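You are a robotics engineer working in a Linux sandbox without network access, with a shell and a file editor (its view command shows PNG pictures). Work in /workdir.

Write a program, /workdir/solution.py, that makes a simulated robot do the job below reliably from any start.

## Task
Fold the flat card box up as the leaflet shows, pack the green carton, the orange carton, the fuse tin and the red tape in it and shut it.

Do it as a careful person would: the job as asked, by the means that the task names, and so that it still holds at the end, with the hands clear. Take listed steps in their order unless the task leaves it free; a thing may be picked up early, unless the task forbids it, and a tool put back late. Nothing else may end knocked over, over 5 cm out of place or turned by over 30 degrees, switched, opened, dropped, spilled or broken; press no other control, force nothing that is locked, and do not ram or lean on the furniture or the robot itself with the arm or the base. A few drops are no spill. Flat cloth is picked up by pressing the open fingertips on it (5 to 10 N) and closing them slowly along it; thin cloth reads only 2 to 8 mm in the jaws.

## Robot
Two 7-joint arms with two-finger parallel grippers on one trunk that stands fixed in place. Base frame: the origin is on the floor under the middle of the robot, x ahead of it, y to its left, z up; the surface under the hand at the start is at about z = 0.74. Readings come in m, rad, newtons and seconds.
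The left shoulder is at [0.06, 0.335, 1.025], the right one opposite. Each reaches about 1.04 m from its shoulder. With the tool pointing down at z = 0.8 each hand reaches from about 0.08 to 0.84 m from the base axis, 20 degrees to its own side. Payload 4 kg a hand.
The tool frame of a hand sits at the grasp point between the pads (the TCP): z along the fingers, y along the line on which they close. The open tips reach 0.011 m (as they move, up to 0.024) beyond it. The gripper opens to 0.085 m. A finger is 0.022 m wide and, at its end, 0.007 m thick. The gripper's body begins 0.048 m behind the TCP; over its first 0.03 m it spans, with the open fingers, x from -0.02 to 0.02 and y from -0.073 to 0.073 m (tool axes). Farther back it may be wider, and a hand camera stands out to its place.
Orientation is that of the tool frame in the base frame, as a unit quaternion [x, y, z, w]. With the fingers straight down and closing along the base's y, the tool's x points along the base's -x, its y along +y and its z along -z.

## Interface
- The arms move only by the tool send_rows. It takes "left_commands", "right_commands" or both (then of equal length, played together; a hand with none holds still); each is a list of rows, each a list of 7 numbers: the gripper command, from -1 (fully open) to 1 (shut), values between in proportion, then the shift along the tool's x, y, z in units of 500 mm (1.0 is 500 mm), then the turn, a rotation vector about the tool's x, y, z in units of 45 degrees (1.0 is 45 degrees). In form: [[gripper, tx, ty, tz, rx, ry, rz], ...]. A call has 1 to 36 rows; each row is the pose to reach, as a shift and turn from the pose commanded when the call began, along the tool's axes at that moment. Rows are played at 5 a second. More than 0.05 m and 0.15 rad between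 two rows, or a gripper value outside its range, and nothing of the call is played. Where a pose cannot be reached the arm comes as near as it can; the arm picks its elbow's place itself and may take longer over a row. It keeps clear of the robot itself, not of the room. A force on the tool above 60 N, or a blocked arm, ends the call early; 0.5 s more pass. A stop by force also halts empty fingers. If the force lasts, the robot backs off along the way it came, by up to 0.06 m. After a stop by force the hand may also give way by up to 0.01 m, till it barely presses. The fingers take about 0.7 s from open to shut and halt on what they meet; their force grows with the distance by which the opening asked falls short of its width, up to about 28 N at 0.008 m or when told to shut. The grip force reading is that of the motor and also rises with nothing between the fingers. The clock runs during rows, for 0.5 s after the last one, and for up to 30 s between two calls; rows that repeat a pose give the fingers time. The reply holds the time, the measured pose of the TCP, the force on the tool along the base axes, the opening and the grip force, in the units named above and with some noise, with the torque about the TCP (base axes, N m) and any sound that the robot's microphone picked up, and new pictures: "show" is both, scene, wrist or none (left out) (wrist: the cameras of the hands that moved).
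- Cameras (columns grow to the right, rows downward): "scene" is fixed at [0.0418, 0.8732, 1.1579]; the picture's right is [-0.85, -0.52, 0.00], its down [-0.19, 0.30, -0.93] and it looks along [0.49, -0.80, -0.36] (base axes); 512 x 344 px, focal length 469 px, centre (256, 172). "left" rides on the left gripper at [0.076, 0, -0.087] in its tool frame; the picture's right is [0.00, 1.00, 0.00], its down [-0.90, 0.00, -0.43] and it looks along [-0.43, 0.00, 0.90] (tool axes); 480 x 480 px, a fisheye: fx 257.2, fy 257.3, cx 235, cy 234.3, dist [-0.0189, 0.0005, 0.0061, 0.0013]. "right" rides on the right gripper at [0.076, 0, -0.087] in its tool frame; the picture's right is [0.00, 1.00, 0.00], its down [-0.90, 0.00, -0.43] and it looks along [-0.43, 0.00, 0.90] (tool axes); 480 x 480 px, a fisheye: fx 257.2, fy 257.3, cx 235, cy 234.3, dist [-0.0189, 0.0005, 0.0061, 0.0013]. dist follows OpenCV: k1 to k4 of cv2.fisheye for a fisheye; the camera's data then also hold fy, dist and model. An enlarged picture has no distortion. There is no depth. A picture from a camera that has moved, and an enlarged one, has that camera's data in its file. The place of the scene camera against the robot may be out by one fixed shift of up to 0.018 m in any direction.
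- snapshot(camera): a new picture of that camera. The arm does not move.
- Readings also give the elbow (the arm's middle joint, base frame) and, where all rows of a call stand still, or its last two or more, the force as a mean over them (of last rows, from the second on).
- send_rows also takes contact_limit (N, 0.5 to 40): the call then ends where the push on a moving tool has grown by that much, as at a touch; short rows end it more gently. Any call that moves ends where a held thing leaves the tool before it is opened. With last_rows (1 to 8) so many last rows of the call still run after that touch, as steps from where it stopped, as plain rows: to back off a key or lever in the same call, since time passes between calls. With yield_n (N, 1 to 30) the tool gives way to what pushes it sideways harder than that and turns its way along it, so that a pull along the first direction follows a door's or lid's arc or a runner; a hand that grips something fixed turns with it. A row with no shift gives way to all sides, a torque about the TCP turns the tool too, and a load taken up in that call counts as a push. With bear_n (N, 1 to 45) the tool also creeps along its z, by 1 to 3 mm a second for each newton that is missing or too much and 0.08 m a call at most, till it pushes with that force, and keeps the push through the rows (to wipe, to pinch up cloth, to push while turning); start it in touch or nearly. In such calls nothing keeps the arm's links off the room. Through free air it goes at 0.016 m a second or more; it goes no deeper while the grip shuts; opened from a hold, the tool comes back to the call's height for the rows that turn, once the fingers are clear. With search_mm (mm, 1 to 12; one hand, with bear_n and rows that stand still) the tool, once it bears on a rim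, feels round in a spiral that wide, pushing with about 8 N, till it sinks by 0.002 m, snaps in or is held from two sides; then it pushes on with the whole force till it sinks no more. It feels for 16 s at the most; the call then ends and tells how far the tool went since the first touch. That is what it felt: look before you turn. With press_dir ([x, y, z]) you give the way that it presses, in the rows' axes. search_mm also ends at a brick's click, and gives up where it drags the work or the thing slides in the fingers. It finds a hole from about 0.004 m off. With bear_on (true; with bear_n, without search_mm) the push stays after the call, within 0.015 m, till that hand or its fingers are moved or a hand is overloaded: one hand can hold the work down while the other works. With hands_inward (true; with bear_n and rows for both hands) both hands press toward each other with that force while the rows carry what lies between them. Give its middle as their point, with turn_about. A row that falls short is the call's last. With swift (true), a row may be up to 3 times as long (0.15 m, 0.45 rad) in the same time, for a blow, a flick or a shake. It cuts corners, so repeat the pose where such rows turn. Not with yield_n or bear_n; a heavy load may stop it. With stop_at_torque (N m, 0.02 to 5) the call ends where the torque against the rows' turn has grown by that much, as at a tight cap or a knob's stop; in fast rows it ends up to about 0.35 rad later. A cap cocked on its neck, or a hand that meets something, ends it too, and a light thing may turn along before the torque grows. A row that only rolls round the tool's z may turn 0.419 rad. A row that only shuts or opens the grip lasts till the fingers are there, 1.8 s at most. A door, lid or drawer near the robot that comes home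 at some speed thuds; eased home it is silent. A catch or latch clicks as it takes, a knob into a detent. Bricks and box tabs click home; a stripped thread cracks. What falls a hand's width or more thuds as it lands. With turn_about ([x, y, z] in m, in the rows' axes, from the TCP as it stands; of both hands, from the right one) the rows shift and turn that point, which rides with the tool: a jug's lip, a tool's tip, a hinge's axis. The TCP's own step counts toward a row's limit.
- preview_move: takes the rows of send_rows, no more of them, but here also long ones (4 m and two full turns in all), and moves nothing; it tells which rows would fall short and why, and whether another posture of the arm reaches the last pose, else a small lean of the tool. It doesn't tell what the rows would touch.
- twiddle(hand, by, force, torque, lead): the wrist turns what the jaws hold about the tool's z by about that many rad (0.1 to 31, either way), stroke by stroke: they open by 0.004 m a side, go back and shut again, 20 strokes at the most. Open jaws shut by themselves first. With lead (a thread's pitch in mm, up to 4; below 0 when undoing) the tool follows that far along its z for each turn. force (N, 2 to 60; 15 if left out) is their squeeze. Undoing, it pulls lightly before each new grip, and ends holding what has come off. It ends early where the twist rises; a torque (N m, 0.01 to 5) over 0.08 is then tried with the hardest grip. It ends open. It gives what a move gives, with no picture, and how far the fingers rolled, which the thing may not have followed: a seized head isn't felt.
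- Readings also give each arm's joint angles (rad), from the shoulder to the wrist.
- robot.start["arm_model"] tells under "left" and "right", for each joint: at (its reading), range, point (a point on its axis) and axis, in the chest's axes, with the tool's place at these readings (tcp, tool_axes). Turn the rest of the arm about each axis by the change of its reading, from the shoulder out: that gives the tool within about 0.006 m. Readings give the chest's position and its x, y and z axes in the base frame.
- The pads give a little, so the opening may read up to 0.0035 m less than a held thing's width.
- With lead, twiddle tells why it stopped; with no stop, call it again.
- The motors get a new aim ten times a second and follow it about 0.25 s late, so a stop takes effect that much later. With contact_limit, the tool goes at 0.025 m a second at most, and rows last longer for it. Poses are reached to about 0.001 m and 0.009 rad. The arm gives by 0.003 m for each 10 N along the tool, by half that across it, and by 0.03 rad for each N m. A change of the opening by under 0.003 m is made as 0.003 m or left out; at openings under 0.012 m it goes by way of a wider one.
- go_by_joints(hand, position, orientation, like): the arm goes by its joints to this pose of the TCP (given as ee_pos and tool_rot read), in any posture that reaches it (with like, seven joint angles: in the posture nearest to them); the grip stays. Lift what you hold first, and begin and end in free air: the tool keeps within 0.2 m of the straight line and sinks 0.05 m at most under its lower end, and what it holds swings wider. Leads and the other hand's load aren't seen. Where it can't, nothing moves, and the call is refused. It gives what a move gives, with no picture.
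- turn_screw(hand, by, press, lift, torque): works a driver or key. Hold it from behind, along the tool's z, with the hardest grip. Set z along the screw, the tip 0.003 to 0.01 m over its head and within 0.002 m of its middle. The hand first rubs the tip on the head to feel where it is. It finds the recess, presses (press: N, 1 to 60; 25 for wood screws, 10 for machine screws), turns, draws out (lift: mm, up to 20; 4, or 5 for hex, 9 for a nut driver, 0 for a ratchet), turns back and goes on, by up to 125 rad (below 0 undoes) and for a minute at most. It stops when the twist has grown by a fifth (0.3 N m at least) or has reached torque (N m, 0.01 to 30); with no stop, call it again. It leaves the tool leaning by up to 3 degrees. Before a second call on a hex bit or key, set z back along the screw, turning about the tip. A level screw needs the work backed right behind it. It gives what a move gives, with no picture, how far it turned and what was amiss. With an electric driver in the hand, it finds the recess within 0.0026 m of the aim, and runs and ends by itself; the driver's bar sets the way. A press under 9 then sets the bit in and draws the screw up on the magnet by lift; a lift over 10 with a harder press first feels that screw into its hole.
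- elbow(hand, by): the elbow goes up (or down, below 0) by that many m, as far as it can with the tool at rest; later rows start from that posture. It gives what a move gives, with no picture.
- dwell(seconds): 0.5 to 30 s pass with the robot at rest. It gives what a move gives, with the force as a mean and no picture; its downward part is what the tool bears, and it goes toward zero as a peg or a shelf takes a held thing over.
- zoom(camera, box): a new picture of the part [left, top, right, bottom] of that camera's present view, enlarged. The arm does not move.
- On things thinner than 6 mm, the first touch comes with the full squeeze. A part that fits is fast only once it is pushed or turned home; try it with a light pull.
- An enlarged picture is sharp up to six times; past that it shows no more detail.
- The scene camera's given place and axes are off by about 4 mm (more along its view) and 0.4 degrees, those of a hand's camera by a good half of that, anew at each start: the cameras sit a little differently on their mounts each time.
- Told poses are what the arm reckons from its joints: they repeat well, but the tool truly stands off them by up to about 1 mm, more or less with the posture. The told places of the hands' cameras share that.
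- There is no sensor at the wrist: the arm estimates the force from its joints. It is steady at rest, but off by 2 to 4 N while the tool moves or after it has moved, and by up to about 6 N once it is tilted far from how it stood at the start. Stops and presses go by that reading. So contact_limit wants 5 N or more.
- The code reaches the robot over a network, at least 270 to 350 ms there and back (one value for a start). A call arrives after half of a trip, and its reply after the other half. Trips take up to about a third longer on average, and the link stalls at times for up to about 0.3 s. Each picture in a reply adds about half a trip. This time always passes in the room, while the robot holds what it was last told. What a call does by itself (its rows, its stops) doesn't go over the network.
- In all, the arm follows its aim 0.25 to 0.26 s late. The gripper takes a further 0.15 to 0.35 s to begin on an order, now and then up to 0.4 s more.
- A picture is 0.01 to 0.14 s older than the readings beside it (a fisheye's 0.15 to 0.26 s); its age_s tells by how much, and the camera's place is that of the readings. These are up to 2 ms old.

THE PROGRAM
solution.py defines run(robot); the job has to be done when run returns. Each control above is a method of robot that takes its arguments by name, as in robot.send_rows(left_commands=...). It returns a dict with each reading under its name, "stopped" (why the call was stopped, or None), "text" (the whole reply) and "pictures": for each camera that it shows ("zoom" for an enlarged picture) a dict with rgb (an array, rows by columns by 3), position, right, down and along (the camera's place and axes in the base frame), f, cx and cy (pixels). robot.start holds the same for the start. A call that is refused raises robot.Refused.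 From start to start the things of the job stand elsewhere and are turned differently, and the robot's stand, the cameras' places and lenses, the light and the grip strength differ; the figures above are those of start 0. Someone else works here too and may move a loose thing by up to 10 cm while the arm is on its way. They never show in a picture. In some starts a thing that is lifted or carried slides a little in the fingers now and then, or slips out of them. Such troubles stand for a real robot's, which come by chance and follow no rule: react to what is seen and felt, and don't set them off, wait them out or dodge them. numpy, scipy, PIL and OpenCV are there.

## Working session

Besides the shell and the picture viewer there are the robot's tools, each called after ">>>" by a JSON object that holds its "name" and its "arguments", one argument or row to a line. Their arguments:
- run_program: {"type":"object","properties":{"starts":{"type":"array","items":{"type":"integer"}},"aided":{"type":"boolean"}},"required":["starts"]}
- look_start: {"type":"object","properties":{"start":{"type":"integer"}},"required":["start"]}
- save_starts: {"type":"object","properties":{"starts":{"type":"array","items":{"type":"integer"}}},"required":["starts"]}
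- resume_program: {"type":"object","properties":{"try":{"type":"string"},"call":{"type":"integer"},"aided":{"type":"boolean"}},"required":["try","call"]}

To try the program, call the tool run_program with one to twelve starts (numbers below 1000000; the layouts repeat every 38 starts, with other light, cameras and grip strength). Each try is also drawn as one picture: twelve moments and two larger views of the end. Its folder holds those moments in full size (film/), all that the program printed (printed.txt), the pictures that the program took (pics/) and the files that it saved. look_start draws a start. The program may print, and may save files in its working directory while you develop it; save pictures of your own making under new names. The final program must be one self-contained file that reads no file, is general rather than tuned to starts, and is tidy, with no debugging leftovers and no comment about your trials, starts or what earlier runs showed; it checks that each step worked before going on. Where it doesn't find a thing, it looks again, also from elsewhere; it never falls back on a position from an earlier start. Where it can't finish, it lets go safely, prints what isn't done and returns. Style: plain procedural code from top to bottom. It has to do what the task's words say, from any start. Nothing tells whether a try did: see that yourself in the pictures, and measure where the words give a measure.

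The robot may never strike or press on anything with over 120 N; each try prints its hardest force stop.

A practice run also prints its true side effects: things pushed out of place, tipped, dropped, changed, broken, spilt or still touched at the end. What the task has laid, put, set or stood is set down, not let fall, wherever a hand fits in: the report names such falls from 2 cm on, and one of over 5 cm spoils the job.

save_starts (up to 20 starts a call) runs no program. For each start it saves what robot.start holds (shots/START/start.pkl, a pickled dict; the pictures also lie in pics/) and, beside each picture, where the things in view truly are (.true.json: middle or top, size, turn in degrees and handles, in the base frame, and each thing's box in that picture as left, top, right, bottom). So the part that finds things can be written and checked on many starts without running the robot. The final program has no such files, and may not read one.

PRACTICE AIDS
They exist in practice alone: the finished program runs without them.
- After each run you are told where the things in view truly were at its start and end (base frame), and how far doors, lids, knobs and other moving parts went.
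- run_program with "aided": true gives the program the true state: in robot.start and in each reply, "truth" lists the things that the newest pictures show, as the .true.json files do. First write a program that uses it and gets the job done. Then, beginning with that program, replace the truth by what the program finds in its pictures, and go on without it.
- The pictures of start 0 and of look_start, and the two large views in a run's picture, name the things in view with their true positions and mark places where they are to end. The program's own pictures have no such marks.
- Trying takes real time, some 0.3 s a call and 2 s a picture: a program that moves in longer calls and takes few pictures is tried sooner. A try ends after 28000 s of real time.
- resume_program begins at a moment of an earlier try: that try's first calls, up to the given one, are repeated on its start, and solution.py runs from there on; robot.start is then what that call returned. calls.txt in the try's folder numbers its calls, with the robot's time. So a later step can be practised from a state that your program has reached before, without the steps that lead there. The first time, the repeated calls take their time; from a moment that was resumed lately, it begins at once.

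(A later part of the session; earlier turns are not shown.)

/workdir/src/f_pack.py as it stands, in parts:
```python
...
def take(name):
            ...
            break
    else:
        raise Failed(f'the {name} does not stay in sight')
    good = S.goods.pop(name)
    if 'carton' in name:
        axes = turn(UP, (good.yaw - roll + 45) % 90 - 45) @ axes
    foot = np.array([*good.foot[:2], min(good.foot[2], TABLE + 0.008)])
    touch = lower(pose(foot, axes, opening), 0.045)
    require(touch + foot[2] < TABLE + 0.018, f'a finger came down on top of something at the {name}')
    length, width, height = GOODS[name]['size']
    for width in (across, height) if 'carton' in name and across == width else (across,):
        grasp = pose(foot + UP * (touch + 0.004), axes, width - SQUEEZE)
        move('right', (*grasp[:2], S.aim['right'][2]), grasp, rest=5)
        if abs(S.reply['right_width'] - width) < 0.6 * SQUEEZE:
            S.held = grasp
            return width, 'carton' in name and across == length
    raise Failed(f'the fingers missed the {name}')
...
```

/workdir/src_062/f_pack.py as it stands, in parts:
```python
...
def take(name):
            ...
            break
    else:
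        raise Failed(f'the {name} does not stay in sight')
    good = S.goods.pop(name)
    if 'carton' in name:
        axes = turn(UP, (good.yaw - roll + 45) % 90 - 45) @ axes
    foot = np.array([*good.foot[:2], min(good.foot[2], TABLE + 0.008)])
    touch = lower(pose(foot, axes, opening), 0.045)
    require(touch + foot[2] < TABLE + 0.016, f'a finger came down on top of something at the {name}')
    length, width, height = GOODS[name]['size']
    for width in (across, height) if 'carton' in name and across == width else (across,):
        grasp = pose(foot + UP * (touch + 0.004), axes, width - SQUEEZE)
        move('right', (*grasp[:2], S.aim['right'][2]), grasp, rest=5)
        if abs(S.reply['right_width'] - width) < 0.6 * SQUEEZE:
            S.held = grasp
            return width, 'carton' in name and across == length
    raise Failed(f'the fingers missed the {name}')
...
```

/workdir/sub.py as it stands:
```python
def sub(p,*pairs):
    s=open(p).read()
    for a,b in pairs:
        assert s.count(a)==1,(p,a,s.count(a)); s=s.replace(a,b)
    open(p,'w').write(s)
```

```bash
cd /workdir; cat runs/065_start25/log.txt | cut -c1-200
```

```text
resume WT=93 BW=33 LF=49 LS=90 LBE=95 LLW=97 RS=90 RBE=94 RLW=99
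  goods201 R0.96(0,0,-2) O0.91(-0,1,-4;0) F0.89(-2,-3,-10) G0.85(-3,-1,-9;1)
  goods202 R0.95(1,1,-0) O0.91(2,1,-1;0) F0.89(-2,-3,-10) G0.87(-1,1,-5;1)
  goods203 R0.96(1,0,-3) O0.91(2,1,-2;1) F0.89(-2,-3,-10) G0.88(0,1,-4;1)
  goods204 R0.96(1,0,1) O0.91(1,1,-1;1) F0.88(-1,-2,-8) G0.87(-3,-1,-8;2)
  goods205 R0.96(0,0,-1) O0.91(2,1,-1;1) F0.89(-2,-3,-9) G0.86(-3,-1,-7;2)
pack green carton call 277
  goods206 R1.00(1,-0,-3) G0.98(-0,-1,-4;1) O0.97(-1,2,-5;1) F0.77(2,-1,-8)
   touch 6.6 F 1.1 w60.0 f0
   took  w37.6 f10 roll 356
  look207 r 0.87 e(0.1,0.1,-0.2) (0.515,0.032,1) 
   touch 4.8 F -1.1 w37.6 f9
  look208 r 0.88 e(0.4,-0.2,-0.1) (0.515,0.032,1) 
  goods208 G0.92(-1,-0,-3;-0)
pack orange carton call 293
  goods209 O1.04(-0,0,-3;1) R1.03(0,-1,-2) F0.93(1,-1,-4)
   touch 3.4 F 0.5 w61.9 f0
   took  w39.5 f7 roll 356
  look210 r 0.83 e(0.4,0.6,-0.0) (0.515,0.032,1) 
   touch -0.3 F -0.3 w39.5 f9
  look211 r 0.87 e(0.5,-0.3,-0.3) (0.515,0.032,1) 
  goods211 G0.92(-0,-0,-3;-0) O0.90(1,-0,-3;-0)
pack fuse tin call 309
  goods212 R0.99(-1,1,-4) F0.88(-3,1,-8) O0.37(-118,-366,-2;86)
   touch 8.1 F 1.6 w66.9 f0
   took  w44.8 f17 roll 360
  look213 r 0.85 e(0.9,-0.3,-0.2) (0.515,0.032,1) 
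   touch 0.7 F 0.1 w44.8 f18
  look214 r 0.88 e(0.7,-0.1,-0.3) (0.515,0.032,1) 
  goods214 F0.96(-0,0,-3) G0.93(-1,0,-3;-0) O0.87(1,0,-3;-1)
pack red tape call 325
  goods215 R1.00(0,-0,-1)
   touch 3.1 F 1.8 w74.5 f1
   took  w51.7 f17 roll 360
  look216 r 0.88 e(0.5,0.3,-0.4) (0.515,0.032,1) 
   touch -0.9 F 0.2 w51.7 f17
  look217 r 0.87 e(0.7,-0.6,-0.3) (0.515,0.032,1) 
  goods217 F0.97(-1,-0,-3) R0.91(-0,-1,-2) O0.90(1,-0,-3;-0) G0.90(0,-1,-3;0)
end FW=89 IW=86 LFE=90 RFE=90
```

```bash
cd /workdir; python3 - <<'E'
from sub import sub
sub('src/f_pack.py',("TABLE + 0.016, f'a finger","TABLE + 0.018, f'a finger"))
E
rm -rf src_066; cp -r src src_066; ./mk.sh dev.py
```

```text
1445 solution.py
```

>>> {"name": "run_program", "arguments": {
  "starts": [31,32,34,36,37,15,0,4,3,7,9,14],
  "aided": true
}}

```text
start 31: the program ran to its end; ended at 957 s after 380 calls; force stops 0; side effects: none; picture: runs/066_start31/film.png
truly, at the start (base frame, m): flat card box middle [0.423, 0.063, 0.741], turned -98.0 degrees; green carton middle [0.401, -0.289, 0.765], turned -99.0 degrees; flat card box inside top [0.425, 0.063, 0.743], turned -98.0 degrees; orange carton middle [0.318, -0.276, 0.763], turned -99.0 degrees; fuse tin middle [0.42, -0.174, 0.761], turned 171.0 degrees; red tape middle [0.337, -0.161, 0.76], turned 171.0 degrees; flat card box back wall middle [0.526, 0.048, 0.741], turned to -0.0 degrees (shut 90.0, open 0.0); flat card box left side middle [0.44, 0.181, 0.741], turned to 0.0 degrees (shut 90.0, open 0.0); flat card box left back ear middle [0.543, 0.166, 0.741], turned to 0.0 degrees (shut 90.0, open 0.0); small goods board middle [0.37, -0.221, 0.745], turned 171.0 degrees; flat card box front wall middle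 [0.32, 0.078, 0.741], turned to -0.0 degrees (shut 90.0, open 0.0); flat card box right side middle [0.406, -0.055, 0.741], turned to 0.0 degrees (shut 90.0, open 0.0); flat card box wall top middle [0.294, 0.082, 0.741], turned to -0.0 degrees (shut 90.0, open 0.0); flat card box right back ear middle [0.508, -0.07, 0.741], turned to 0.0 degrees (shut 90.0, open 0.0); flat card box left front ear middle [0.335, 0.197, 0.741], turned to -0.0 degrees (shut 90.0, open 0.0); flat card box lid middle [0.624, 0.034, 0.741], turned to 0.0 degrees (shut 90.0, open 0.0)
truly, at the end (base frame, m): flat card box middle [0.508, 0.035, 0.741], turned 2.0 degrees; flat card box inside top [0.508, 0.037, 0.743], turned 2.0 degrees; orange carton middle [0.549, 0.069, 0.755], turned -178.0 degrees; fuse tin middle [0.468, 0.006, 0.753], turned -99.0 degrees; red tape middle [0.546, 0.008, 0.752], turned -97.0 degrees; flat card box wall top middle [0.511, -0.043, 0.786], turned to 93.2 degrees (shut 90.0, open 0.0); flat card box lid flap middle [0.51, -0.035, 0.769], turned to 86.9 degrees (shut 90.0, open 0.0); flat card box front wall middle [0.511, -0.047, 0.764], turned to 89.4 degrees (shut 90.0, open 0.0); flat card box inner wall middle [0.511, -0.04, 0.764], turned to 85.9 degrees (shut 90.0, open 0.0); flat card box lid middle [0.508, 0.042, 0.787], turned to 92.5 degrees (shut 90.0, open 0.0); flat card box right lid wing middle [0.597, 0.042, 0.77], turned to 98.3 degrees (shut 90.0, open 0.0); flat card box left lid wing middle [0.418, 0.036, 0.77], turned to 98.1 degrees (shut 90.0, open 0.0); flat card box right side middle [0.604, 0.038, 0.764], turned to 89.6 degrees (shut 90.0, open 0.0); flat card box left side middle [0.411, 0.032, 0.764], turned to 89.6 degrees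 (shut 90.0, open 0.0); flat card box back wall middle [0.505, 0.118, 0.764], turned to 87.2 degrees (shut 90.0, open 0.0); flat card box right back ear middle [0.576, 0.116, 0.764], turned to 89.4 degrees (shut 90.0, open 0.0)
truly, parts that move: flat card box back wall turns from 90 (shut) to 0 (open) degrees: -0 at the start, -0.3 to 90.8 on the way, 87.2 at the end; flat card box left side turns from 90 (shut) to 0 (open) degrees: 0 at the start, 0 to 160.9 on the way, 89.6 at the end; flat card box left back ear turns from 90 (shut) to 0 (open) degrees: 0 at the start, -78.9 to 172 on the way, 89.4 at the end; flat card box front wall turns from 90 (shut) to 0 (open) degrees: -0 at the start, -0 to 90.8 on the way, 89.4 at the end; flat card box right side turns from 90 (shut) to 0 (open) degrees: 0 at the start, 0 to 160.5 on the way, 89.6 at the end; flat card box wall top turns from 90 (shut) to 0 (open) degrees: -0 at the start, -0 to 117.9 on the way, 93.2 at the end; flat card box right back ear turns from 90 (shut) to 0 (open) degrees: 0 at the start, -77.3 to 172 on the way, 89.4 at the end; flat card box left front ear turns from 90 (shut) to 0 (open) degrees: -0 at the start, -78.9 to 165 on the way, 89.6 at the end
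The box is folded, packed and shut.

start 32: the program ran to its end; ended at 910 s after 378 calls; force stops 0; side effects: none; picture: runs/066_start32/film.png
truly, at the start (base frame, m): flat card box middle [0.429, 0.097, 0.741], turned -59.0 degrees; green carton middle [0.512, -0.175, 0.765], turned 1.0 degrees; flat card box inside top [0.43, 0.098, 0.743], turned -59.0 degrees; orange carton middle [0.514, -0.259, 0.763], turned 1.0 degrees; fuse tin middle [0.395, -0.177, 0.761], turned -89.0 degrees; red tape middle [0.397, -0.261, 0.76], turned -89.0 degrees; flat card box back wall middle [0.518, 0.151, 0.741], turned to -0.0 degrees (shut 90.0, open 0.0); flat card box right back ear middle [0.579, 0.049, 0.741], turned to 0.0 degrees (shut 90.0, open 0.0); flat card box lid middle [0.603, 0.202, 0.741], turned to 0.0 degrees (shut 90.0, open 0.0); flat card box right side middle [0.49, -0.005, 0.741], turned to 0.0 degrees (shut 90.0, open 0.0); flat card box right lid wing middle [0.662, 0.11, 0.741], turned to 0.0 degrees (shut 90.0, open 0.0); flat card box left back ear middle [0.456, 0.252, 0.741], turned to 0.0 degrees (shut 90.0, open 0.0); flat card box left lid wing middle [0.549, 0.297, 0.741], turned to 0.0 degrees (shut 90.0, open 0.0); flat card box left side middle [0.367, 0.199, 0.741], turned to 0.0 degrees (shut 90.0, open 0.0); small goods board middle [0.451, -0.218, 0.745], turned -89.0 degrees; flat card box front wall middle [0.339, 0.043, 0.741], turned to -0.0 degrees (shut 90.0, open 0.0)
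truly, at the end (base frame, m): flat card box middle [0.513, 0.028, 0.741], turned 1.0 degrees; flat card box inside top [0.513, 0.029, 0.743], turned 1.0 degrees; flat card box wall top middle [0.514, -0.051, 0.786], turned to 92.8 degrees (shut 90.0, open 0.0); flat card box front wall middle [0.514, -0.054, 0.764], turned to 89.4 degrees (shut 90.0, open 0.0); flat card box lid flap middle [0.514, -0.042, 0.768], turned to 86.5 degrees (shut 90.0, open 0.0); flat card box inner wall middle [0.514, -0.047, 0.764], turned to 86.3 degrees (shut 90.0, open 0.0); flat card box lid middle [0.513, 0.035, 0.786], turned to 93.0 degrees (shut 90.0, open 0.0); flat card box left lid wing middle [0.424, 0.031, 0.769], turned to 98.2 degrees (shut 90.0, open 0.0); flat card box right lid wing middle [0.603, 0.033, 0.769], turned to 97.9 degrees (shut 90.0, open 0.0); flat card box left side middle [0.417, 0.027, 0.764], turned to 89.5 degrees (shut 90.0, open 0.0); flat card box right side middle [0.61, 0.029, 0.764], turned to 89.5 degrees (shut 90.0, open 0.0); small goods board middle [0.451, -0.218, 0.745], turned -89.0 degrees; flat card box back wall middle [0.512, 0.11, 0.764], turned to 87.2 degrees (shut 90.0, open 0.0); flat card box left back ear middle [0.441, 0.106, 0.764], turned to 89.4 degrees (shut 90.0, open 0.0); flat card box right back ear middle [0.584, 0.107, 0.764], turned to 89.4 degrees (shut 90.0, open 0.0); blue t-shirt middle [0.653, 0.584, 0.786], its own corners (two of the hem, then the upper outer ends) [[0.611, 0.486, 0.742], [0.629, 0.518, 0.741], [0.692, 0.487, 0.77], [0.679, 0.488, 0.744]], the middle of its top edge [0.674, 0.643, 0.819], 12% lying open
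truly, parts that move: flat card box back wall turns from 90 (shut) to 0 (open) degrees: -0 at the start, -0.2 to 90.7 on the way, 87.2 at the end; flat card box right back ear turns from 90 (shut) to 0 (open) degrees: 0 at the start, -76 to 172 on the way, 89.4 at the end; flat card box lid turns from 90 (shut) to 0 (open) degrees: 0 at the start, -0.7 to 93 on the way, 93 at the end; flat card box right side turns from 90 (shut) to 0 (open) degrees: 0 at the start, 0 to 160.2 on the way, 89.5 at the end; flat card box right lid wing turns from 90 (shut) to 0 (open) degrees: 0 at the start, 0 to 172 on the way, 97.9 at the end; flat card box left back ear turns from 90 (shut) to 0 (open) degrees: 0 at the start, -78.9 to 172 on the way, 89.4 at the end; flat card box left lid wing turns from 90 (shut) to 0 (open) degrees: 0 at the start, 0 to 172 on the way, 98.2 at the end; flat card box left side turns from 90 (shut) to 0 (open) degrees: 0 at the start, 0 to 161.1 on the way, 89.5 at the end
The box is folded, packed and shut.

start 34: the program ran to its end; ended at 984 s after 401 calls; force stops 0; side effects: none; picture: runs/066_start34/film.png
truly, at the start (base frame, m): flat card box middle [0.47, 0.062, 0.741], turned -34.0 degrees; green carton middle [0.454, -0.365, 0.765], turned -77.0 degrees; flat card box inside top [0.471, 0.063, 0.743], turned -34.0 degrees; orange carton middle [0.373, -0.383, 0.763], turned -77.0 degrees; fuse tin middle [0.429, -0.25, 0.761], turned -167.0 degrees; red tape middle [0.347, -0.269, 0.76], turned -167.0 degrees; flat card box front wall middle [0.412, -0.025, 0.741], turned to -0.0 degrees (shut 90.0, open 0.0); flat card box wall top middle [0.397, -0.046, 0.741], turned to -0.0 degrees (shut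 90.0, open 0.0); flat card box inner wall middle [0.383, -0.067, 0.741], turned to 0.0 degrees (shut 90.0, open 0.0); flat card box left front ear middle [0.312, 0.04, 0.741], turned to -0.0 degrees (shut 90.0, open 0.0); flat card box left side middle [0.371, 0.128, 0.741], turned to 0.0 degrees (shut 90.0, open 0.0); flat card box right front ear middle [0.509, -0.093, 0.741], turned to -0.0 degrees (shut 90.0, open 0.0); flat card box right side middle [0.569, -0.005, 0.741], turned to 0.0 degrees (shut 90.0, open 0.0); small goods board middle [0.4, -0.313, 0.745], turned -167.0 degrees; flat card box back wall middle [0.528, 0.148, 0.741], turned to -0.0 degrees (shut 90.0, open 0.0); flat card box left back ear middle [0.429, 0.214, 0.741], turned to 0.0 degrees (shut 90.0, open 0.0)
truly, at the end (base frame, m): flat card box middle [0.509, 0.026, 0.741], turned 1.0 degrees; flat card box inside top [0.509, 0.028, 0.743], turned 1.0 degrees; flat card box wall top middle [0.511, -0.052, 0.786], turned to 93.4 degrees (shut 90.0, open 0.0); flat card box front wall middle [0.511, -0.056, 0.764], turned to 89.4 degrees (shut 90.0, open 0.0); flat card box lid flap middle [0.511, -0.044, 0.768], turned to 86.7 degrees (shut 90.0, open 0.0); flat card box inner wall middle [0.511, -0.048, 0.764], turned to 85.7 degrees (shut 90.0, open 0.0); flat card box lid middle [0.509, 0.033, 0.787], turned to 92.7 degrees (shut 90.0, open 0.0); flat card box right lid wing middle [0.599, 0.033, 0.769], turned to 97.8 degrees (shut 90.0, open 0.0); flat card box left lid wing middle [0.419, 0.028, 0.769], turned to 97.7 degrees (shut 90.0, open 0.0); flat card box right side middle [0.606, 0.029, 0.764], turned to 89.6 degrees (shut 90.0, open 0.0); flat card box left side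 middle [0.412, 0.024, 0.764], turned to 89.6 degrees (shut 90.0, open 0.0); flat card box back wall middle [0.507, 0.109, 0.764], turned to 87.2 degrees (shut 90.0, open 0.0); flat card box right back ear middle [0.578, 0.107, 0.764], turned to 89.4 degrees (shut 90.0, open 0.0); flat card box left back ear middle [0.436, 0.103, 0.764], turned to 89.4 degrees (shut 90.0, open 0.0); small goods board middle [0.4, -0.313, 0.745], turned -167.0 degrees; blue t-shirt middle [0.602, 0.585, 0.786], its own corners (two of the hem, then the upper outer ends) [[0.56, 0.487, 0.742], [0.578, 0.518, 0.741], [0.642, 0.488, 0.77], [0.628, 0.489, 0.744]], the middle of its top edge [0.624, 0.643, 0.819], 12% lying open
truly, parts that move: flat card box front wall turns from 90 (shut) to 0 (open) degrees: -0 at the start, -0 to 90.7 on the way, 89.4 at the end; flat card box wall top turns from 90 (shut) to 0 (open) degrees: -0 at the start, -0 to 118.2 on the way, 93.4 at the end; flat card box inner wall turns from 90 (shut) to 0 (open) degrees: 0 at the start, 0 to 109.4 on the way, 85.7 at the end; flat card box left front ear turns from 90 (shut) to 0 (open) degrees: -0 at the start, -78.9 to 164.4 on the way, 89.6 at the end; flat card box left side turns from 90 (shut) to 0 (open) degrees: 0 at the start, 0 to 161.5 on the way, 89.6 at the end; flat card box right front ear turns from 90 (shut) to 0 (open) degrees: -0 at the start, -75.5 to 163 on the way, 89.6 at the end; flat card box right side turns from 90 (shut) to 0 (open) degrees: 0 at the start, 0 to 160 on the way, 89.6 at the end; flat card box back wall turns from 90 (shut) to 0 (open) degrees: -0 at the start, -0.1 to 90.7 on the way, 87.2 at the end
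The box is folded, packed and shut.

start 36: the program ran to its end; ended at 885 s after 355 calls; force stops 0; side effects: none; picture: runs/066_start36/film.png
truly, at the start (base frame, m): flat card box middle [0.436, 0.038, 0.741], turned -102.0 degrees; green carton middle [0.341, -0.297, 0.765], turned 163.0 degrees; flat card box inside top [0.438, 0.038, 0.743], turned -102.0 degrees; orange carton middle [0.365, -0.216, 0.763], turned 163.0 degrees; fuse tin middle [0.453, -0.33, 0.761], turned 73.0 degrees; red tape middle [0.477, -0.249, 0.76], turned 73.0 degrees; small goods board middle [0.412, -0.274, 0.745], turned 73.0 degrees; flat card box back wall middle [0.538, 0.017, 0.741], turned to -0.0 degrees (shut 90.0, open 0.0); flat card box left back ear middle [0.562, 0.133, 0.741], turned to 0.0 degrees (shut 90.0, open 0.0); flat card box lid middle [0.635, -0.004, 0.741], turned to 0.0 degrees (shut 90.0, open 0.0); flat card box left side middle [0.461, 0.155, 0.741], turned to 0.0 degrees (shut 90.0, open 0.0); flat card box left lid wing middle [0.66, 0.102, 0.741], turned to 0.0 degrees (shut 90.0, open 0.0); flat card box right back ear middle [0.513, -0.1, 0.741], turned to 0.0 degrees (shut 90.0, open 0.0); flat card box right lid wing middle [0.615, -0.111, 0.741], turned to 0.0 degrees (shut 90.0, open 0.0); flat card box right side middle [0.411, -0.078, 0.741], turned to 0.0 degrees (shut 90.0, open 0.0); flat card box lid flap middle [0.727, -0.024, 0.741], turned to 0.0 degrees (shut 90.0, open 0.0)
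truly, at the end (base frame, m): flat card box middle [0.512, 0.028, 0.741], turned 1.0 degrees; flat card box inside top [0.512, 0.03, 0.743], turned 1.0 degrees; flat card box wall top middle [0.513, -0.05, 0.786], turned to 93.7 degrees (shut 90.0, open 0.0); flat card box front wall middle [0.513, -0.054, 0.764], turned to 89.4 degrees (shut 90.0, open 0.0); flat card box lid flap middle [0.513, -0.042, 0.769], turned to 86.8 degrees (shut 90.0, open 0.0); flat card box inner wall middle [0.513, -0.046, 0.764], turned to 85.4 degrees (shut 90.0, open 0.0); flat card box lid middle [0.512, 0.035, 0.787], turned to 92.7 degrees (shut 90.0, open 0.0); flat card box right lid wing middle [0.602, 0.034, 0.77], turned to 98.1 degrees (shut 90.0, open 0.0); flat card box left lid wing middle [0.422, 0.031, 0.77], turned to 97.0 degrees (shut 90.0, open 0.0); flat card box right side middle [0.609, 0.029, 0.764], turned to 89.6 degrees (shut 90.0, open 0.0); flat card box left side middle [0.415, 0.027, 0.764], turned to 89.6 degrees (shut 90.0, open 0.0); flat card box back wall middle [0.511, 0.111, 0.764], turned to 87.2 degrees (shut 90.0, open 0.0); flat card box right back ear middle [0.582, 0.108, 0.764], turned to 89.4 degrees (shut 90.0, open 0.0); flat card box left back ear middle [0.44, 0.106, 0.764], turned to 89.4 degrees (shut 90.0, open 0.0); small goods board middle [0.412, -0.274, 0.745], turned 73.0 degrees; blue t-shirt middle [0.652, 0.585, 0.786], its own corners (two of the hem, then the upper outer ends) [[0.61, 0.487, 0.742], [0.628, 0.518, 0.741], [0.692, 0.488, 0.77], [0.678, 0.489, 0.744]], the middle of its top edge [0.674, 0.643, 0.819], 12% lying open
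truly, parts that move: flat card box back wall turns from 90 (shut) to 0 (open) degrees: -0 at the start, -0.2 to 90.8 on the way, 87.2 at the end; flat card box left back ear turns from 90 (shut) to 0 (open) degrees: 0 at the start, -78.4 to 172 on the way, 89.4 at the end; flat card box lid turns from 90 (shut) to 0 (open) degrees: 0 at the start, -1 to 92.7 on the way, 92.7 at the end; flat card box left side turns from 90 (shut) to 0 (open) degrees: 0 at the start, 0 to 160.8 on the way, 89.6 at the end; flat card box left lid wing turns from 90 (shut) to 0 (open) degrees: 0 at the start, 0 to 172 on the way, 97 at the end; flat card box right back ear turns from 90 (shut) to 0 (open) degrees: 0 at the start, -76.1 to 172 on the way, 89.4 at the end; flat card box right lid wing turns from 90 (shut) to 0 (open) degrees: 0 at the start, 0 to 172 on the way, 98.1 at the end; flat card box right side turns from 90 (shut) to 0 (open) degrees: 0 at the start, 0 to 160.2 on the way, 89.6 at the end
The box is folded, packed and shut.

start 37: the program ran to its end; ended at 858 s after 354 calls; force stops 0; side effects: none; picture: runs/066_start37/film.png
truly, at the start (base frame, m): flat card box middle [0.478, 0.135, 0.741], turned -9.0 degrees; green carton middle [0.359, -0.238, 0.765], turned 94.0 degrees; flat card box inside top [0.478, 0.137, 0.743], turned -9.0 degrees; orange carton middle [0.443, -0.231, 0.763], turned 94.0 degrees; fuse tin middle [0.369, -0.354, 0.761], turned 4.0 degrees; red tape middle [0.452, -0.348, 0.76], turned 4.0 degrees; small goods board middle [0.406, -0.296, 0.745], turned 4.0 degrees; flat card box front wall middle [0.462, 0.032, 0.741], turned to -0.0 degrees (shut 90.0, open 0.0); flat card box left side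 middle [0.36, 0.153, 0.741], turned to 0.0 degrees (shut 90.0, open 0.0); flat card box wall top middle [0.458, 0.006, 0.741], turned to -0.0 degrees (shut 90.0, open 0.0); flat card box left front ear middle [0.344, 0.048, 0.741], turned to -0.0 degrees (shut 90.0, open 0.0); flat card box inner wall middle [0.454, -0.019, 0.741], turned to 0.0 degrees (shut 90.0, open 0.0); flat card box back wall middle [0.494, 0.238, 0.741], turned to -0.0 degrees (shut 90.0, open 0.0); flat card box right side middle [0.596, 0.117, 0.741], turned to 0.0 degrees (shut 90.0, open 0.0); flat card box left back ear middle [0.376, 0.256, 0.741], turned to 0.0 degrees (shut 90.0, open 0.0); flat card box right front ear middle [0.579, 0.011, 0.741], turned to -0.0 degrees (shut 90.0, open 0.0)
truly, at the end (base frame, m): flat card box middle [0.51, 0.024, 0.741], turned 1.0 degrees; flat card box inside top [0.509, 0.026, 0.743], turned 1.0 degrees; flat card box wall top middle [0.511, -0.054, 0.786], turned to 93.2 degrees (shut 90.0, open 0.0); flat card box lid flap middle [0.511, -0.046, 0.769], turned to 87.0 degrees (shut 90.0, open 0.0); flat card box front wall middle [0.511, -0.058, 0.764], turned to 89.4 degrees (shut 90.0, open 0.0); flat card box inner wall middle [0.511, -0.051, 0.764], turned to 85.9 degrees (shut 90.0, open 0.0); flat card box lid middle [0.509, 0.031, 0.787], turned to 92.4 degrees (shut 90.0, open 0.0); flat card box left lid wing middle [0.42, 0.027, 0.77], turned to 97.8 degrees (shut 90.0, open 0.0); flat card box right lid wing middle [0.599, 0.03, 0.77], turned to 97.7 degrees (shut 90.0, open 0.0); flat card box left side middle [0.413, 0.022, 0.764], turned to 89.5 degrees (shut 90.0, open 0.0); flat card box right side middle [0.606, 0.026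, 0.764], turned to 89.5 degrees (shut 90.0, open 0.0); flat card box back wall middle [0.508, 0.107, 0.764], turned to 87.2 degrees (shut 90.0, open 0.0); flat card box left back ear middle [0.437, 0.101, 0.764], turned to 89.4 degrees (shut 90.0, open 0.0); flat card box right back ear middle [0.579, 0.104, 0.764], turned to 89.4 degrees (shut 90.0, open 0.0); small goods board middle [0.406, -0.296, 0.745], turned 4.0 degrees; blue t-shirt middle [0.603, 0.584, 0.786], its own corners (two of the hem, then the upper outer ends) [[0.561, 0.486, 0.742], [0.579, 0.518, 0.741], [0.643, 0.487, 0.77], [0.629, 0.488, 0.744]], the middle of its top edge [0.624, 0.643, 0.819], 12% lying open
truly, parts that move: flat card box front wall turns from 90 (shut) to 0 (open) degrees: -0 at the start, -0 to 90.6 on the way, 89.4 at the end; flat card box left side turns from 90 (shut) to 0 (open) degrees: 0 at the start, 0 to 160.7 on the way, 89.5 at the end; flat card box wall top turns from 90 (shut) to 0 (open) degrees: -0 at the start, -0 to 120.6 on the way, 93.2 at the end; flat card box left front ear turns from 90 (shut) to 0 (open) degrees: -0 at the start, -78.1 to 164.5 on the way, 89.6 at the end; flat card box inner wall turns from 90 (shut) to 0 (open) degrees: 0 at the start, -0.3 to 109.6 on the way, 85.9 at the end; flat card box back wall turns from 90 (shut) to 0 (open) degrees: -0 at the start, -0.3 to 90.7 on the way, 87.2 at the end; flat card box right side turns from 90 (shut) to 0 (open) degrees: 0 at the start, 0 to 159.7 on the way, 89.5 at the end; flat card box left back ear turns from 90 (shut) to 0 (open) degrees: 0 at the start, -78.1 to 172 on the way, 89.4 at the end
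The box is folded, packed and shut.

start 15: the program ran to its end; ended at 847 s after 354 calls; force stops 0; side effects: none; picture: runs/066_start15/film.png
truly, at the start (base frame, m): flat card box middle [0.519, 0.113, 0.741], turned -101.0 degrees; green carton middle [0.443, -0.214, 0.765], turned 48.0 degrees; flat card box inside top [0.521, 0.113, 0.743], turned -101.0 degrees; orange carton middle [0.506, -0.27, 0.763], turned 48.0 degrees; fuse tin middle [0.365, -0.301, 0.761], turned -42.0 degrees; red tape middle [0.428, -0.357, 0.76], turned -42.0 degrees; small goods board middle [0.433, -0.288, 0.745], turned -42.0 degrees; flat card box back wall middle [0.622, 0.094, 0.741], turned to -0.0 degrees (shut 90.0, open 0.0); flat card box right side middle [0.497, -0.004, 0.741], turned to 0.0 degrees (shut 90.0, open 0.0); flat card box front wall middle [0.417, 0.133, 0.741], turned to -0.0 degrees (shut 90.0, open 0.0); flat card box right back ear middle [0.599, -0.023, 0.741], turned to 0.0 degrees (shut 90.0, open 0.0); flat card box left side middle [0.542, 0.23, 0.741], turned to 0.0 degrees (shut 90.0, open 0.0); flat card box wall top middle [0.392, 0.138, 0.741], turned to -0.0 degrees (shut 90.0, open 0.0); flat card box left back ear middle [0.644, 0.21, 0.741], turned to 0.0 degrees (shut 90.0, open 0.0); flat card box right front ear middle [0.392, 0.016, 0.741], turned to -0.0 degrees (shut 90.0, open 0.0); flat card box inner wall middle [0.367, 0.142, 0.741], turned to 0.0 degrees (shut 90.0, open 0.0)
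truly, at the end (base frame, m): flat card box middle [0.516, 0.034, 0.741], turned 0.0 degrees; flat card box inside top [0.516, 0.035, 0.743], turned 0.0 degrees; flat card box wall top middle [0.516, -0.045, 0.786], turned to 93.5 degrees (shut 90.0, open 0.0); flat card box lid flap middle [0.516, -0.037, 0.769], turned to 86.9 degrees (shut 90.0, open 0.0); flat card box front wall middle [0.516, -0.048, 0.764], turned to 89.4 degrees (shut 90.0, open 0.0); flat card box inner wall middle [0.516, -0.041, 0.764], turned to 85.6 degrees (shut 90.0, open 0.0); flat card box lid middle [0.516, 0.041, 0.787], turned to 92.5 degrees (shut 90.0, open 0.0); flat card box left lid wing middle [0.426, 0.037, 0.77], turned to 96.7 degrees (shut 90.0, open 0.0); flat card box right lid wing middle [0.605, 0.038, 0.77], turned to 98.1 degrees (shut 90.0, open 0.0); flat card box left side middle [0.419, 0.033, 0.764], turned to 89.7 degrees (shut 90.0, open 0.0); flat card box right side middle [0.612, 0.034, 0.764], turned to 89.7 degrees (shut 90.0, open 0.0); flat card box back wall middle [0.515, 0.116, 0.764], turned to 87.2 degrees (shut 90.0, open 0.0); flat card box left back ear middle [0.444, 0.112, 0.764], turned to 89.4 degrees (shut 90.0, open 0.0); flat card box right back ear middle [0.587, 0.112, 0.764], turned to 89.4 degrees (shut 90.0, open 0.0); small goods board middle [0.433, -0.288, 0.745], turned -42.0 degrees; blue t-shirt middle [0.653, 0.584, 0.786], its own corners (two of the hem, then the upper outer ends) [[0.611, 0.486, 0.742], [0.629, 0.518, 0.741], [0.692, 0.487, 0.77], [0.679, 0.488, 0.744]], the middle of its top edge [0.674, 0.643, 0.819], 12% lying open
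truly, parts that move: flat card box back wall turns from 90 (shut) to 0 (open) degrees: -0 at the start, -0.1 to 90.7 on the way, 87.2 at the end; flat card box right side turns from 90 (shut) to 0 (open) degrees: 0 at the start, 0 to 160.3 on the way, 89.7 at the end; flat card box front wall turns from 90 (shut) to 0 (open) degrees: -0 at the start, -0 to 90.7 on the way, 89.4 at the end; flat card box right back ear turns from 90 (shut) to 0 (open) degrees: 0 at the start, -76.7 to 172 on the way, 89.4 at the end; flat card box left side turns from 90 (shut) to 0 (open) degrees: 0 at the start, 0 to 161 on the way, 89.7 at the end; flat card box wall top turns from 90 (shut) to 0 (open) degrees: -0 at the start, -0 to 118.9 on the way, 93.5 at the end; flat card box left back ear turns from 90 (shut) to 0 (open) degrees: 0 at the start, -78.9 to 172 on the way, 89.4 at the end; flat card box right front ear turns from 90 (shut) to 0 (open) degrees: -0 at the start, -76.7 to 160.5 on the way, 89.6 at the end
The box is folded, packed and shut.

start 0: the program ran to its end; ended at 963 s after 392 calls; force stops 0; side effects: none; picture: runs/066_start0/film.png
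truly, at the start (base frame, m): flat card box middle [0.536, 0.192, 0.741], turned -12.0 degrees; green carton middle [0.474, -0.293, 0.765], turned -124.0 degrees; flat card box inside top [0.537, 0.194, 0.743], turned -12.0 degrees; orange carton middle [0.404, -0.246, 0.763], turned -124.0 degrees; fuse tin middle [0.539, -0.196, 0.761], turned 146.0 degrees; red tape middle [0.469, -0.149, 0.76], turned 146.0 degrees; small goods board middle [0.473, -0.218, 0.745], turned 146.0 degrees; flat card box left front ear middle [0.398, 0.112, 0.741], turned to -0.0 degrees (shut 90.0, open 0.0); flat card box front wall middle [0.515, 0.09, 0.741], turned to -0.0 degrees (shut 90.0, open 0.0); flat card box wall top middle [0.51, 0.065, 0.741], turned to -0.0 degrees (shut 90.0, open 0.0); flat card box left side middle [0.42, 0.217, 0.741], turned to 0.0 degrees (shut 90.0, open 0.0); flat card box inner wall middle [0.504, 0.04, 0.741], turned to 0.0 degrees (shut 90.0, open 0.0); flat card box left back ear middle [0.441, 0.318, 0.741], turned to 0.0 degrees (shut 90.0, open 0.0); flat card box right front ear middle [0.631, 0.063, 0.741], turned to -0.0 degrees (shut 90.0, open 0.0); flat card box back wall middle [0.558, 0.294, 0.741], turned to -0.0 degrees (shut 90.0, open 0.0); flat card box right side middle [0.653, 0.168, 0.741], turned to 0.0 degrees (shut 90.0, open 0.0)
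truly, at the end (base frame, m): flat card box middle [0.514, 0.012, 0.741], turned 0.0 degrees; flat card box inside top [0.514, 0.014, 0.743], turned 0.0 degrees; flat card box wall top middle [0.515, -0.066, 0.786], turned to 93.2 degrees (shut 90.0, open 0.0); flat card box front wall middle [0.515, -0.07, 0.764], turned to 89.4 degrees (shut 90.0, open 0.0); flat card box inner wall middle [0.515, -0.062, 0.764], turned to 85.9 degrees (shut 90.0, open 0.0); flat card box lid flap middle [0.515, -0.058, 0.766], turned to 85.9 degrees (shut 90.0, open 0.0); flat card box lid middle [0.514, 0.019, 0.785], turned to 93.6 degrees (shut 90.0, open 0.0); small goods board middle [0.473, -0.218, 0.745], turned 146.0 degrees; flat card box left lid wing middle [0.425, 0.016, 0.768], turned to 97.2 degrees (shut 90.0, open 0.0); flat card box right lid wing middle [0.604, 0.017, 0.768], turned to 97.6 degrees (shut 90.0, open 0.0); flat card box left side middle [0.418, 0.012, 0.764], turned to 89.6 degrees (shut 90.0, open 0.0); flat card box right side middle [0.611, 0.013, 0.764], turned to 89.6 degrees (shut 90.0, open 0.0); flat card box back wall middle [0.514, 0.095, 0.764], turned to 87.3 degrees (shut 90.0, open 0.0); flat card box left back ear middle [0.443, 0.09, 0.764], turned to 89.4 degrees (shut 90.0, open 0.0); flat card box right back ear middle [0.585, 0.091, 0.764], turned to 89.4 degrees (shut 90.0, open 0.0); blue t-shirt middle [0.702, 0.635, 0.786], its own corners (two of the hem, then the upper outer ends) [[0.66, 0.537, 0.742], [0.678, 0.568, 0.741], [0.742, 0.538, 0.77], [0.728, 0.539, 0.744]], the middle of its top edge [0.724, 0.693, 0.819], 12% lying open
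truly, parts that move: flat card box left front ear turns from 90 (shut) to 0 (open) degrees: -0 at the start, -78.1 to 163.7 on the way, 89.6 at the end; flat card box front wall turns from 90 (shut) to 0 (open) degrees: -0 at the start, -0 to 90.7 on the way, 89.4 at the end; flat card box wall top turns from 90 (shut) to 0 (open) degrees: -0 at the start, -0 to 117.5 on the way, 93.2 at the end; flat card box left side turns from 90 (shut) to 0 (open) degrees: 0 at the start, 0 to 160.7 on the way, 89.6 at the end; flat card box inner wall turns from 90 (shut) to 0 (open) degrees: 0 at the start, 0 to 109 on the way, 85.9 at the end; flat card box left back ear turns from 90 (shut) to 0 (open) degrees: 0 at the start, -78.1 to 172 on the way, 89.4 at the end; flat card box right front ear turns from 90 (shut) to 0 (open) degrees: -0 at the start, -75.1 to 161.7 on the way, 89.6 at the end; flat card box back wall turns from 90 (shut) to 0 (open) degrees: -0 at the start, -0.2 to 90.8 on the way, 87.3 at the end
The box is folded, packed and shut.

start 4: the program ran to its end; ended at 848 s after 354 calls; force stops 0; side effects: none; picture: runs/066_start4/film.png
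truly, at the start (base frame, m): flat card box middle [0.39, 0.139, 0.741], turned -46.0 degrees; green carton middle [0.408, -0.304, 0.765], turned -66.0 degrees; flat card box inside top [0.391, 0.141, 0.743], turned -46.0 degrees; orange carton middle [0.331, -0.338, 0.763], turned -66.0 degrees; fuse tin middle [0.362, -0.197, 0.761], turned -156.0 degrees; red tape middle [0.285, -0.23, 0.76], turned -156.0 degrees; flat card box right front ear middle [0.394, -0.02, 0.741], turned to -0.0 degrees (shut 90.0, open 0.0); flat card box front wall middle [0.314, 0.068, 0.741], turned to -0.0 degrees (shut 90.0, open 0.0); flat card box wall top middle [0.295, 0.05, 0.741], turned to -0.0 degrees (shut 90.0, open 0.0); flat card box inner wall middle [0.277, 0.032, 0.741], turned to 0.0 degrees (shut 90.0, open 0.0); flat card box right side middle [0.472, 0.053, 0.741], turned to 0.0 degrees (shut 90.0, open 0.0); flat card box left front ear middle [0.23, 0.152, 0.741], turned to -0.0 degrees (shut 90.0, open 0.0); flat card box right back ear middle [0.547, 0.125, 0.741], turned to 0.0 degrees (shut 90.0, open 0.0); flat card box back wall middle [0.465, 0.211, 0.741], turned to -0.0 degrees (shut 90.0, open 0.0); flat card box left side middle [0.308, 0.226, 0.741], turned to 0.0 degrees (shut 90.0, open 0.0); flat card box left back ear middle [0.383, 0.297, 0.741], turned to 0.0 degrees (shut 90.0, open 0.0)
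truly, at the end (base frame, m): flat card box middle [0.513, 0.028, 0.741], turned 1.0 degrees; flat card box inside top [0.513, 0.03, 0.743], turned 1.0 degrees; fuse tin middle [0.472, -0.001, 0.753], turned -66.0 degrees; flat card box wall top middle [0.514, -0.05, 0.786], turned to 93.2 degrees (shut 90.0, open 0.0); flat card box lid flap middle [0.514, -0.042, 0.769], turned to 86.9 degrees (shut 90.0, open 0.0); flat card box front wall middle [0.514, -0.054, 0.764], turned to 89.4 degrees (shut 90.0, open 0.0); flat card box inner wall middle [0.514, -0.046, 0.764], turned to 85.9 degrees (shut 90.0, open 0.0); flat card box lid middle [0.513, 0.035, 0.787], turned to 92.5 degrees (shut 90.0, open 0.0); flat card box left lid wing middle [0.423, 0.031, 0.77], turned to 97.3 degrees (shut 90.0, open 0.0); flat card box right lid wing middle [0.603, 0.033, 0.77], turned to 97.5 degrees (shut 90.0, open 0.0); flat card box left side middle [0.416, 0.027, 0.764], turned to 89.6 degrees (shut 90.0, open 0.0); flat card box right side middle [0.61, 0.029, 0.764], turned to 89.6 degrees (shut 90.0, open 0.0); flat card box back wall middle [0.512, 0.111, 0.764], turned to 87.2 degrees (shut 90.0, open 0.0); flat card box left back ear middle [0.441, 0.106, 0.764], turned to 89.4 degrees (shut 90.0, open 0.0); flat card box right back ear middle [0.583, 0.108, 0.764], turned to 89.4 degrees (shut 90.0, open 0.0); small goods board middle [0.345, -0.264, 0.745], turned -156.0 degrees
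truly, parts that move: flat card box right front ear turns from 90 (shut) to 0 (open) degrees: -0 at the start, -76 to 161.8 on the way, 89.6 at the end; flat card box front wall turns from 90 (shut) to 0 (open) degrees: -0 at the start, -0 to 90.6 on the way, 89.4 at the end; flat card box wall top turns from 90 (shut) to 0 (open) degrees: -0 at the start, -0 to 118.9 on the way, 93.2 at the end; flat card box inner wall turns from 90 (shut) to 0 (open) degrees: 0 at the start, 0 to 109.6 on the way, 85.9 at the end; flat card box right side turns from 90 (shut) to 0 (open) degrees: 0 at the start, 0 to 160.2 on the way, 89.6 at the end; flat card box left front ear turns from 90 (shut) to 0 (open) degrees: -0 at the start, -77.5 to 165.2 on the way, 89.6 at the end; flat card box right back ear turns from 90 (shut) to 0 (open) degrees: 0 at the start, -76 to 172 on the way, 89.4 at the end; flat card box back wall turns from 90 (shut) to 0 (open) degrees: -0 at the start, -0.1 to 90.7 on the way, 87.2 at the end
The box is folded, packed and shut.

start 3: the program ran to its end; ended at 999 s after 420 calls; force stops 0; side effects: none; picture: runs/066_start3/film.png
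truly, at the start (base frame, m): flat card box middle [0.519, 0.143, 0.741], turned -116.0 degrees; green carton middle [0.47, -0.168, 0.765], turned 54.0 degrees; flat card box inside top [0.52, 0.142, 0.743], turned -116.0 degrees; orange carton middle [0.537, -0.218, 0.763], turned 54.0 degrees; fuse tin middle [0.4, -0.262, 0.761], turned -36.0 degrees; red tape middle [0.468, -0.312, 0.76], turned -36.0 degrees; flat card box front wall middle [0.425, 0.189, 0.741], turned to -0.0 degrees (shut 90.0, open 0.0); flat card box left side middle [0.571, 0.25, 0.741], turned to 0.0 degrees (shut 90.0, open 0.0); flat card box back wall middle [0.612, 0.098, 0.741], turned to -0.0 degrees (shut 90.0, open 0.0); flat card box wall top middle [0.401, 0.2, 0.741], turned to -0.0 degrees (shut 90.0, open 0.0); flat card box right side middle [0.467, 0.036, 0.741], turned to 0.0 degrees (shut 90.0, open 0.0); flat card box left front ear middle [0.474, 0.297, 0.741], turned to -0.0 degrees (shut 90.0, open 0.0); flat card box inner wall middle [0.379, 0.211, 0.741], turned to 0.0 degrees (shut 90.0, open 0.0); flat card box left back ear middle [0.664, 0.205, 0.741], turned to 0.0 degrees (shut 90.0, open 0.0); flat card box right front ear middle [0.371, 0.083, 0.741], turned to -0.0 degrees (shut 90.0, open 0.0); flat card box right back ear middle [0.56, -0.009, 0.741], turned to 0.0 degrees (shut 90.0, open 0.0)
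truly, at the end (base frame, m): flat card box middle [0.513, 0.028, 0.741], turned 1.0 degrees; flat card box inside top [0.513, 0.03, 0.743], turned 1.0 degrees; flat card box wall top middle [0.514, -0.051, 0.786], turned to 92.6 degrees (shut 90.0, open 0.0); flat card box lid flap middle [0.514, -0.042, 0.769], turned to 86.9 degrees (shut 90.0, open 0.0); flat card box front wall middle [0.515, -0.054, 0.764], turned to 89.4 degrees (shut 90.0, open 0.0); flat card box inner wall middle [0.514, -0.047, 0.764], turned to 86.5 degrees (shut 90.0, open 0.0); flat card box lid middle [0.513, 0.035, 0.787], turned to 92.5 degrees (shut 90.0, open 0.0); flat card box right lid wing middle [0.603, 0.033, 0.77], turned to 97.7 degrees (shut 90.0, open 0.0); flat card box left lid wing middle [0.423, 0.031, 0.77], turned to 96.7 degrees (shut 90.0, open 0.0); flat card box left side middle [0.417, 0.026, 0.764], turned to 89.5 degrees (shut 90.0, open 0.0); flat card box right side middle [0.61, 0.029, 0.764], turned to 89.5 degrees (shut 90.0, open 0.0); small goods board middle [0.467, -0.242, 0.745], turned -36.0 degrees; flat card box back wall middle [0.512, 0.111, 0.764], turned to 87.2 degrees (shut 90.0, open 0.0); flat card box left back ear middle [0.441, 0.105, 0.764], turned to 89.3 degrees (shut 90.0, open 0.0); flat card box right back ear middle [0.583, 0.107, 0.764], turned to 89.3 degrees (shut 90.0, open 0.0); blue t-shirt middle [0.703, 0.634, 0.786], its own corners (two of the hem, then the upper outer ends) [[0.661, 0.536, 0.742], [0.679, 0.568, 0.741], [0.742, 0.537, 0.77], [0.729, 0.538, 0.744]], the middle of its top edge [0.724, 0.693, 0.819], 12% lying open
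truly, parts that move: flat card box front wall turns from 90 (shut) to 0 (open) degrees: -0 at the start, -0 to 90.6 on the way, 89.4 at the end; flat card box left side turns from 90 (shut) to 0 (open) degrees: 0 at the start, 0 to 160.9 on the way, 89.5 at the end; flat card box back wall turns from 90 (shut) to 0 (open) degrees: -0 at the start, -0.3 to 90.8 on the way, 87.2 at the end; flat card box wall top turns from 90 (shut) to 0 (open) degrees: -0 at the start, -0 to 116.3 on the way, 92.6 at the end; flat card box right side turns from 90 (shut) to 0 (open) degrees: 0 at the start, 0 to 160.8 on the way, 89.5 at the end; flat card box left front ear turns from 90 (shut) to 0 (open) degrees: -0 at the start, -78.8 to 164.2 on the way, 89.6 at the end; flat card box inner wall turns from 90 (shut) to 0 (open) degrees: 0 at the start, 0 to 109.2 on the way, 86.5 at the end; flat card box left back ear turns from 90 (shut) to 0 (open) degrees: 0 at the start, -78.7 to 172 on the way, 89.3 at the end
The box is folded, packed and shut.

start 7: the program ran to its end; ended at 895 s after 376 calls; force stops 0; side effects: none; picture: runs/066_start7/film.png
truly, at the start (base frame, m): flat card box middle [0.497, 0.106, 0.741], turned -22.0 degrees; green carton middle [0.345, -0.217, 0.765], turned 143.0 degrees; flat card box inside top [0.498, 0.108, 0.743], turned -22.0 degrees; orange carton middle [0.395, -0.15, 0.763], turned 143.0 degrees; fuse tin middle [0.438, -0.288, 0.761], turned 53.0 degrees; red tape middle [0.489, -0.221, 0.76], turned 53.0 degrees; flat card box front wall middle [0.458, 0.01, 0.741], turned to -0.0 degrees (shut 90.0, open 0.0); flat card box left side middle [0.387, 0.152, 0.741], turned to 0.0 degrees (shut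 90.0, open 0.0); flat card box wall top middle [0.448, -0.014, 0.741], turned to -0.0 degrees (shut 90.0, open 0.0); flat card box left front ear middle [0.347, 0.053, 0.741], turned to -0.0 degrees (shut 90.0, open 0.0); flat card box inner wall middle [0.438, -0.037, 0.741], turned to 0.0 degrees (shut 90.0, open 0.0); flat card box back wall middle [0.537, 0.203, 0.741], turned to -0.0 degrees (shut 90.0, open 0.0); flat card box right side middle [0.607, 0.061, 0.741], turned to 0.0 degrees (shut 90.0, open 0.0); small goods board middle [0.419, -0.221, 0.745], turned 53.0 degrees; flat card box left back ear middle [0.427, 0.248, 0.741], turned to 0.0 degrees (shut 90.0, open 0.0); flat card box right front ear middle [0.567, -0.038, 0.741], turned to -0.0 degrees (shut 90.0, open 0.0)
truly, at the end (base frame, m): flat card box middle [0.512, 0.044, 0.741], turned 1.0 degrees; flat card box inside top [0.512, 0.046, 0.743], turned 1.0 degrees; orange carton middle [0.552, 0.077, 0.755], turned -179.0 degrees; flat card box wall top middle [0.513, -0.035, 0.786], turned to 93.2 degrees (shut 90.0, open 0.0); flat card box front wall middle [0.513, -0.038, 0.764], turned to 89.4 degrees (shut 90.0, open 0.0); flat card box lid flap middle [0.513, -0.026, 0.769], turned to 86.8 degrees (shut 90.0, open 0.0); flat card box inner wall middle [0.513, -0.031, 0.764], turned to 85.9 degrees (shut 90.0, open 0.0); flat card box lid middle [0.511, 0.051, 0.787], turned to 92.6 degrees (shut 90.0, open 0.0); flat card box right lid wing middle [0.601, 0.05, 0.77], turned to 97.7 degrees (shut 90.0, open 0.0); flat card box left lid wing middle [0.422, 0.046, 0.77], turned to 97.4 degrees (shut 90.0, open 0.0); flat card box right side middle [0.608, 0.046, 0.764], turned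 to 89.5 degrees (shut 90.0, open 0.0); flat card box left side middle [0.415, 0.042, 0.764], turned to 89.5 degrees (shut 90.0, open 0.0); small goods board middle [0.419, -0.221, 0.745], turned 53.0 degrees; flat card box back wall middle [0.51, 0.127, 0.764], turned to 87.2 degrees (shut 90.0, open 0.0); flat card box right back ear middle [0.581, 0.124, 0.764], turned to 89.4 degrees (shut 90.0, open 0.0); flat card box left back ear middle [0.439, 0.121, 0.764], turned to 89.4 degrees (shut 90.0, open 0.0)
truly, parts that move: flat card box front wall turns from 90 (shut) to 0 (open) degrees: -0 at the start, -0 to 90.6 on the way, 89.4 at the end; flat card box left side turns from 90 (shut) to 0 (open) degrees: 0 at the start, 0 to 161.4 on the way, 89.5 at the end; flat card box wall top turns from 90 (shut) to 0 (open) degrees: -0 at the start, -0 to 117.8 on the way, 93.2 at the end; flat card box left front ear turns from 90 (shut) to 0 (open) degrees: -0 at the start, -78.9 to 162.3 on the way, 89.6 at the end; flat card box inner wall turns from 90 (shut) to 0 (open) degrees: 0 at the start, 0 to 108.1 on the way, 85.9 at the end; flat card box back wall turns from 90 (shut) to 0 (open) degrees: -0 at the start, -0.3 to 90.7 on the way, 87.2 at the end; flat card box right side turns from 90 (shut) to 0 (open) degrees: 0 at the start, 0 to 160 on the way, 89.5 at the end; flat card box left back ear turns from 90 (shut) to 0 (open) degrees: 0 at the start, -78.9 to 172 on the way, 89.4 at the end
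The box is folded, packed and shut.

start 9: the program ran to its end; ended at 867 s after 357 calls; force stops 0; side effects: none; picture: runs/066_start9/film.png
truly, at the start (base frame, m): flat card box middle [0.423, 0.152, 0.741], turned -100.0 degrees; green carton middle [0.318, -0.225, 0.765], turned 128.0 degrees; flat card box inside top [0.424, 0.152, 0.743], turned -100.0 degrees; orange carton middle [0.385, -0.174, 0.763], turned 128.0 degrees; fuse tin middle [0.389, -0.318, 0.761], turned 38.0 degrees; red tape middle [0.456, -0.267, 0.76], turned 38.0 degrees; flat card box right side middle [0.403, 0.034, 0.741], turned to 0.0 degrees (shut 90.0, open 0.0); flat card box right front ear middle [0.297, 0.052, 0.741], turned to -0.0 degrees (shut 90.0, open 0.0); flat card box right back ear middle [0.505, 0.017, 0.741], turned to 0.0 degrees (shut 90.0, open 0.0); flat card box front wall middle [0.32, 0.169, 0.741], turned to -0.0 degrees (shut 90.0, open 0.0); flat card box wall top middle [0.294, 0.174, 0.741], turned to -0.0 degrees (shut 90.0, open 0.0); flat card box back wall middle [0.525, 0.135, 0.741], turned to -0.0 degrees (shut 90.0, open 0.0); flat card box inner wall middle [0.269, 0.178, 0.741], turned to 0.0 degrees (shut 90.0, open 0.0); small goods board middle [0.389, -0.249, 0.745], turned 38.0 degrees; flat card box right lid wing middle [0.608, 0.01, 0.741], turned to 0.0 degrees (shut 90.0, open 0.0); flat card box left side middle [0.442, 0.269, 0.741], turned to 0.0 degrees (shut 90.0, open 0.0)
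truly, at the end (base frame, m): flat card box middle [0.512, 0.029, 0.741], turned 1.0 degrees; flat card box inside top [0.511, 0.03, 0.743], turned 1.0 degrees; orange carton middle [0.552, 0.061, 0.755], turned -179.0 degrees; flat card box wall top middle [0.513, -0.05, 0.786], turned to 92.9 degrees (shut 90.0, open 0.0); flat card box front wall middle [0.513, -0.053, 0.764], turned to 89.4 degrees (shut 90.0, open 0.0); flat card box lid flap middle [0.513, -0.042, 0.769], turned to 86.9 degrees (shut 90.0, open 0.0); flat card box inner wall middle [0.513, -0.046, 0.764], turned to 86.2 degrees (shut 90.0, open 0.0); flat card box lid middle [0.511, 0.036, 0.787], turned to 92.6 degrees (shut 90.0, open 0.0); flat card box left lid wing middle [0.421, 0.031, 0.77], turned to 96.8 degrees (shut 90.0, open 0.0); flat card box right lid wing middle [0.601, 0.034, 0.77], turned to 98.1 degrees (shut 90.0, open 0.0); flat card box left side middle [0.415, 0.027, 0.764], turned to 89.5 degrees (shut 90.0, open 0.0); flat card box right side middle [0.608, 0.03, 0.764], turned to 89.5 degrees (shut 90.0, open 0.0); flat card box back wall middle [0.51, 0.111, 0.764], turned to 87.2 degrees (shut 90.0, open 0.0); flat card box left back ear middle [0.439, 0.106, 0.764], turned to 89.4 degrees (shut 90.0, open 0.0); flat card box right back ear middle [0.581, 0.108, 0.764], turned to 89.4 degrees (shut 90.0, open 0.0); small goods board middle [0.389, -0.249, 0.745], turned 38.0 degrees
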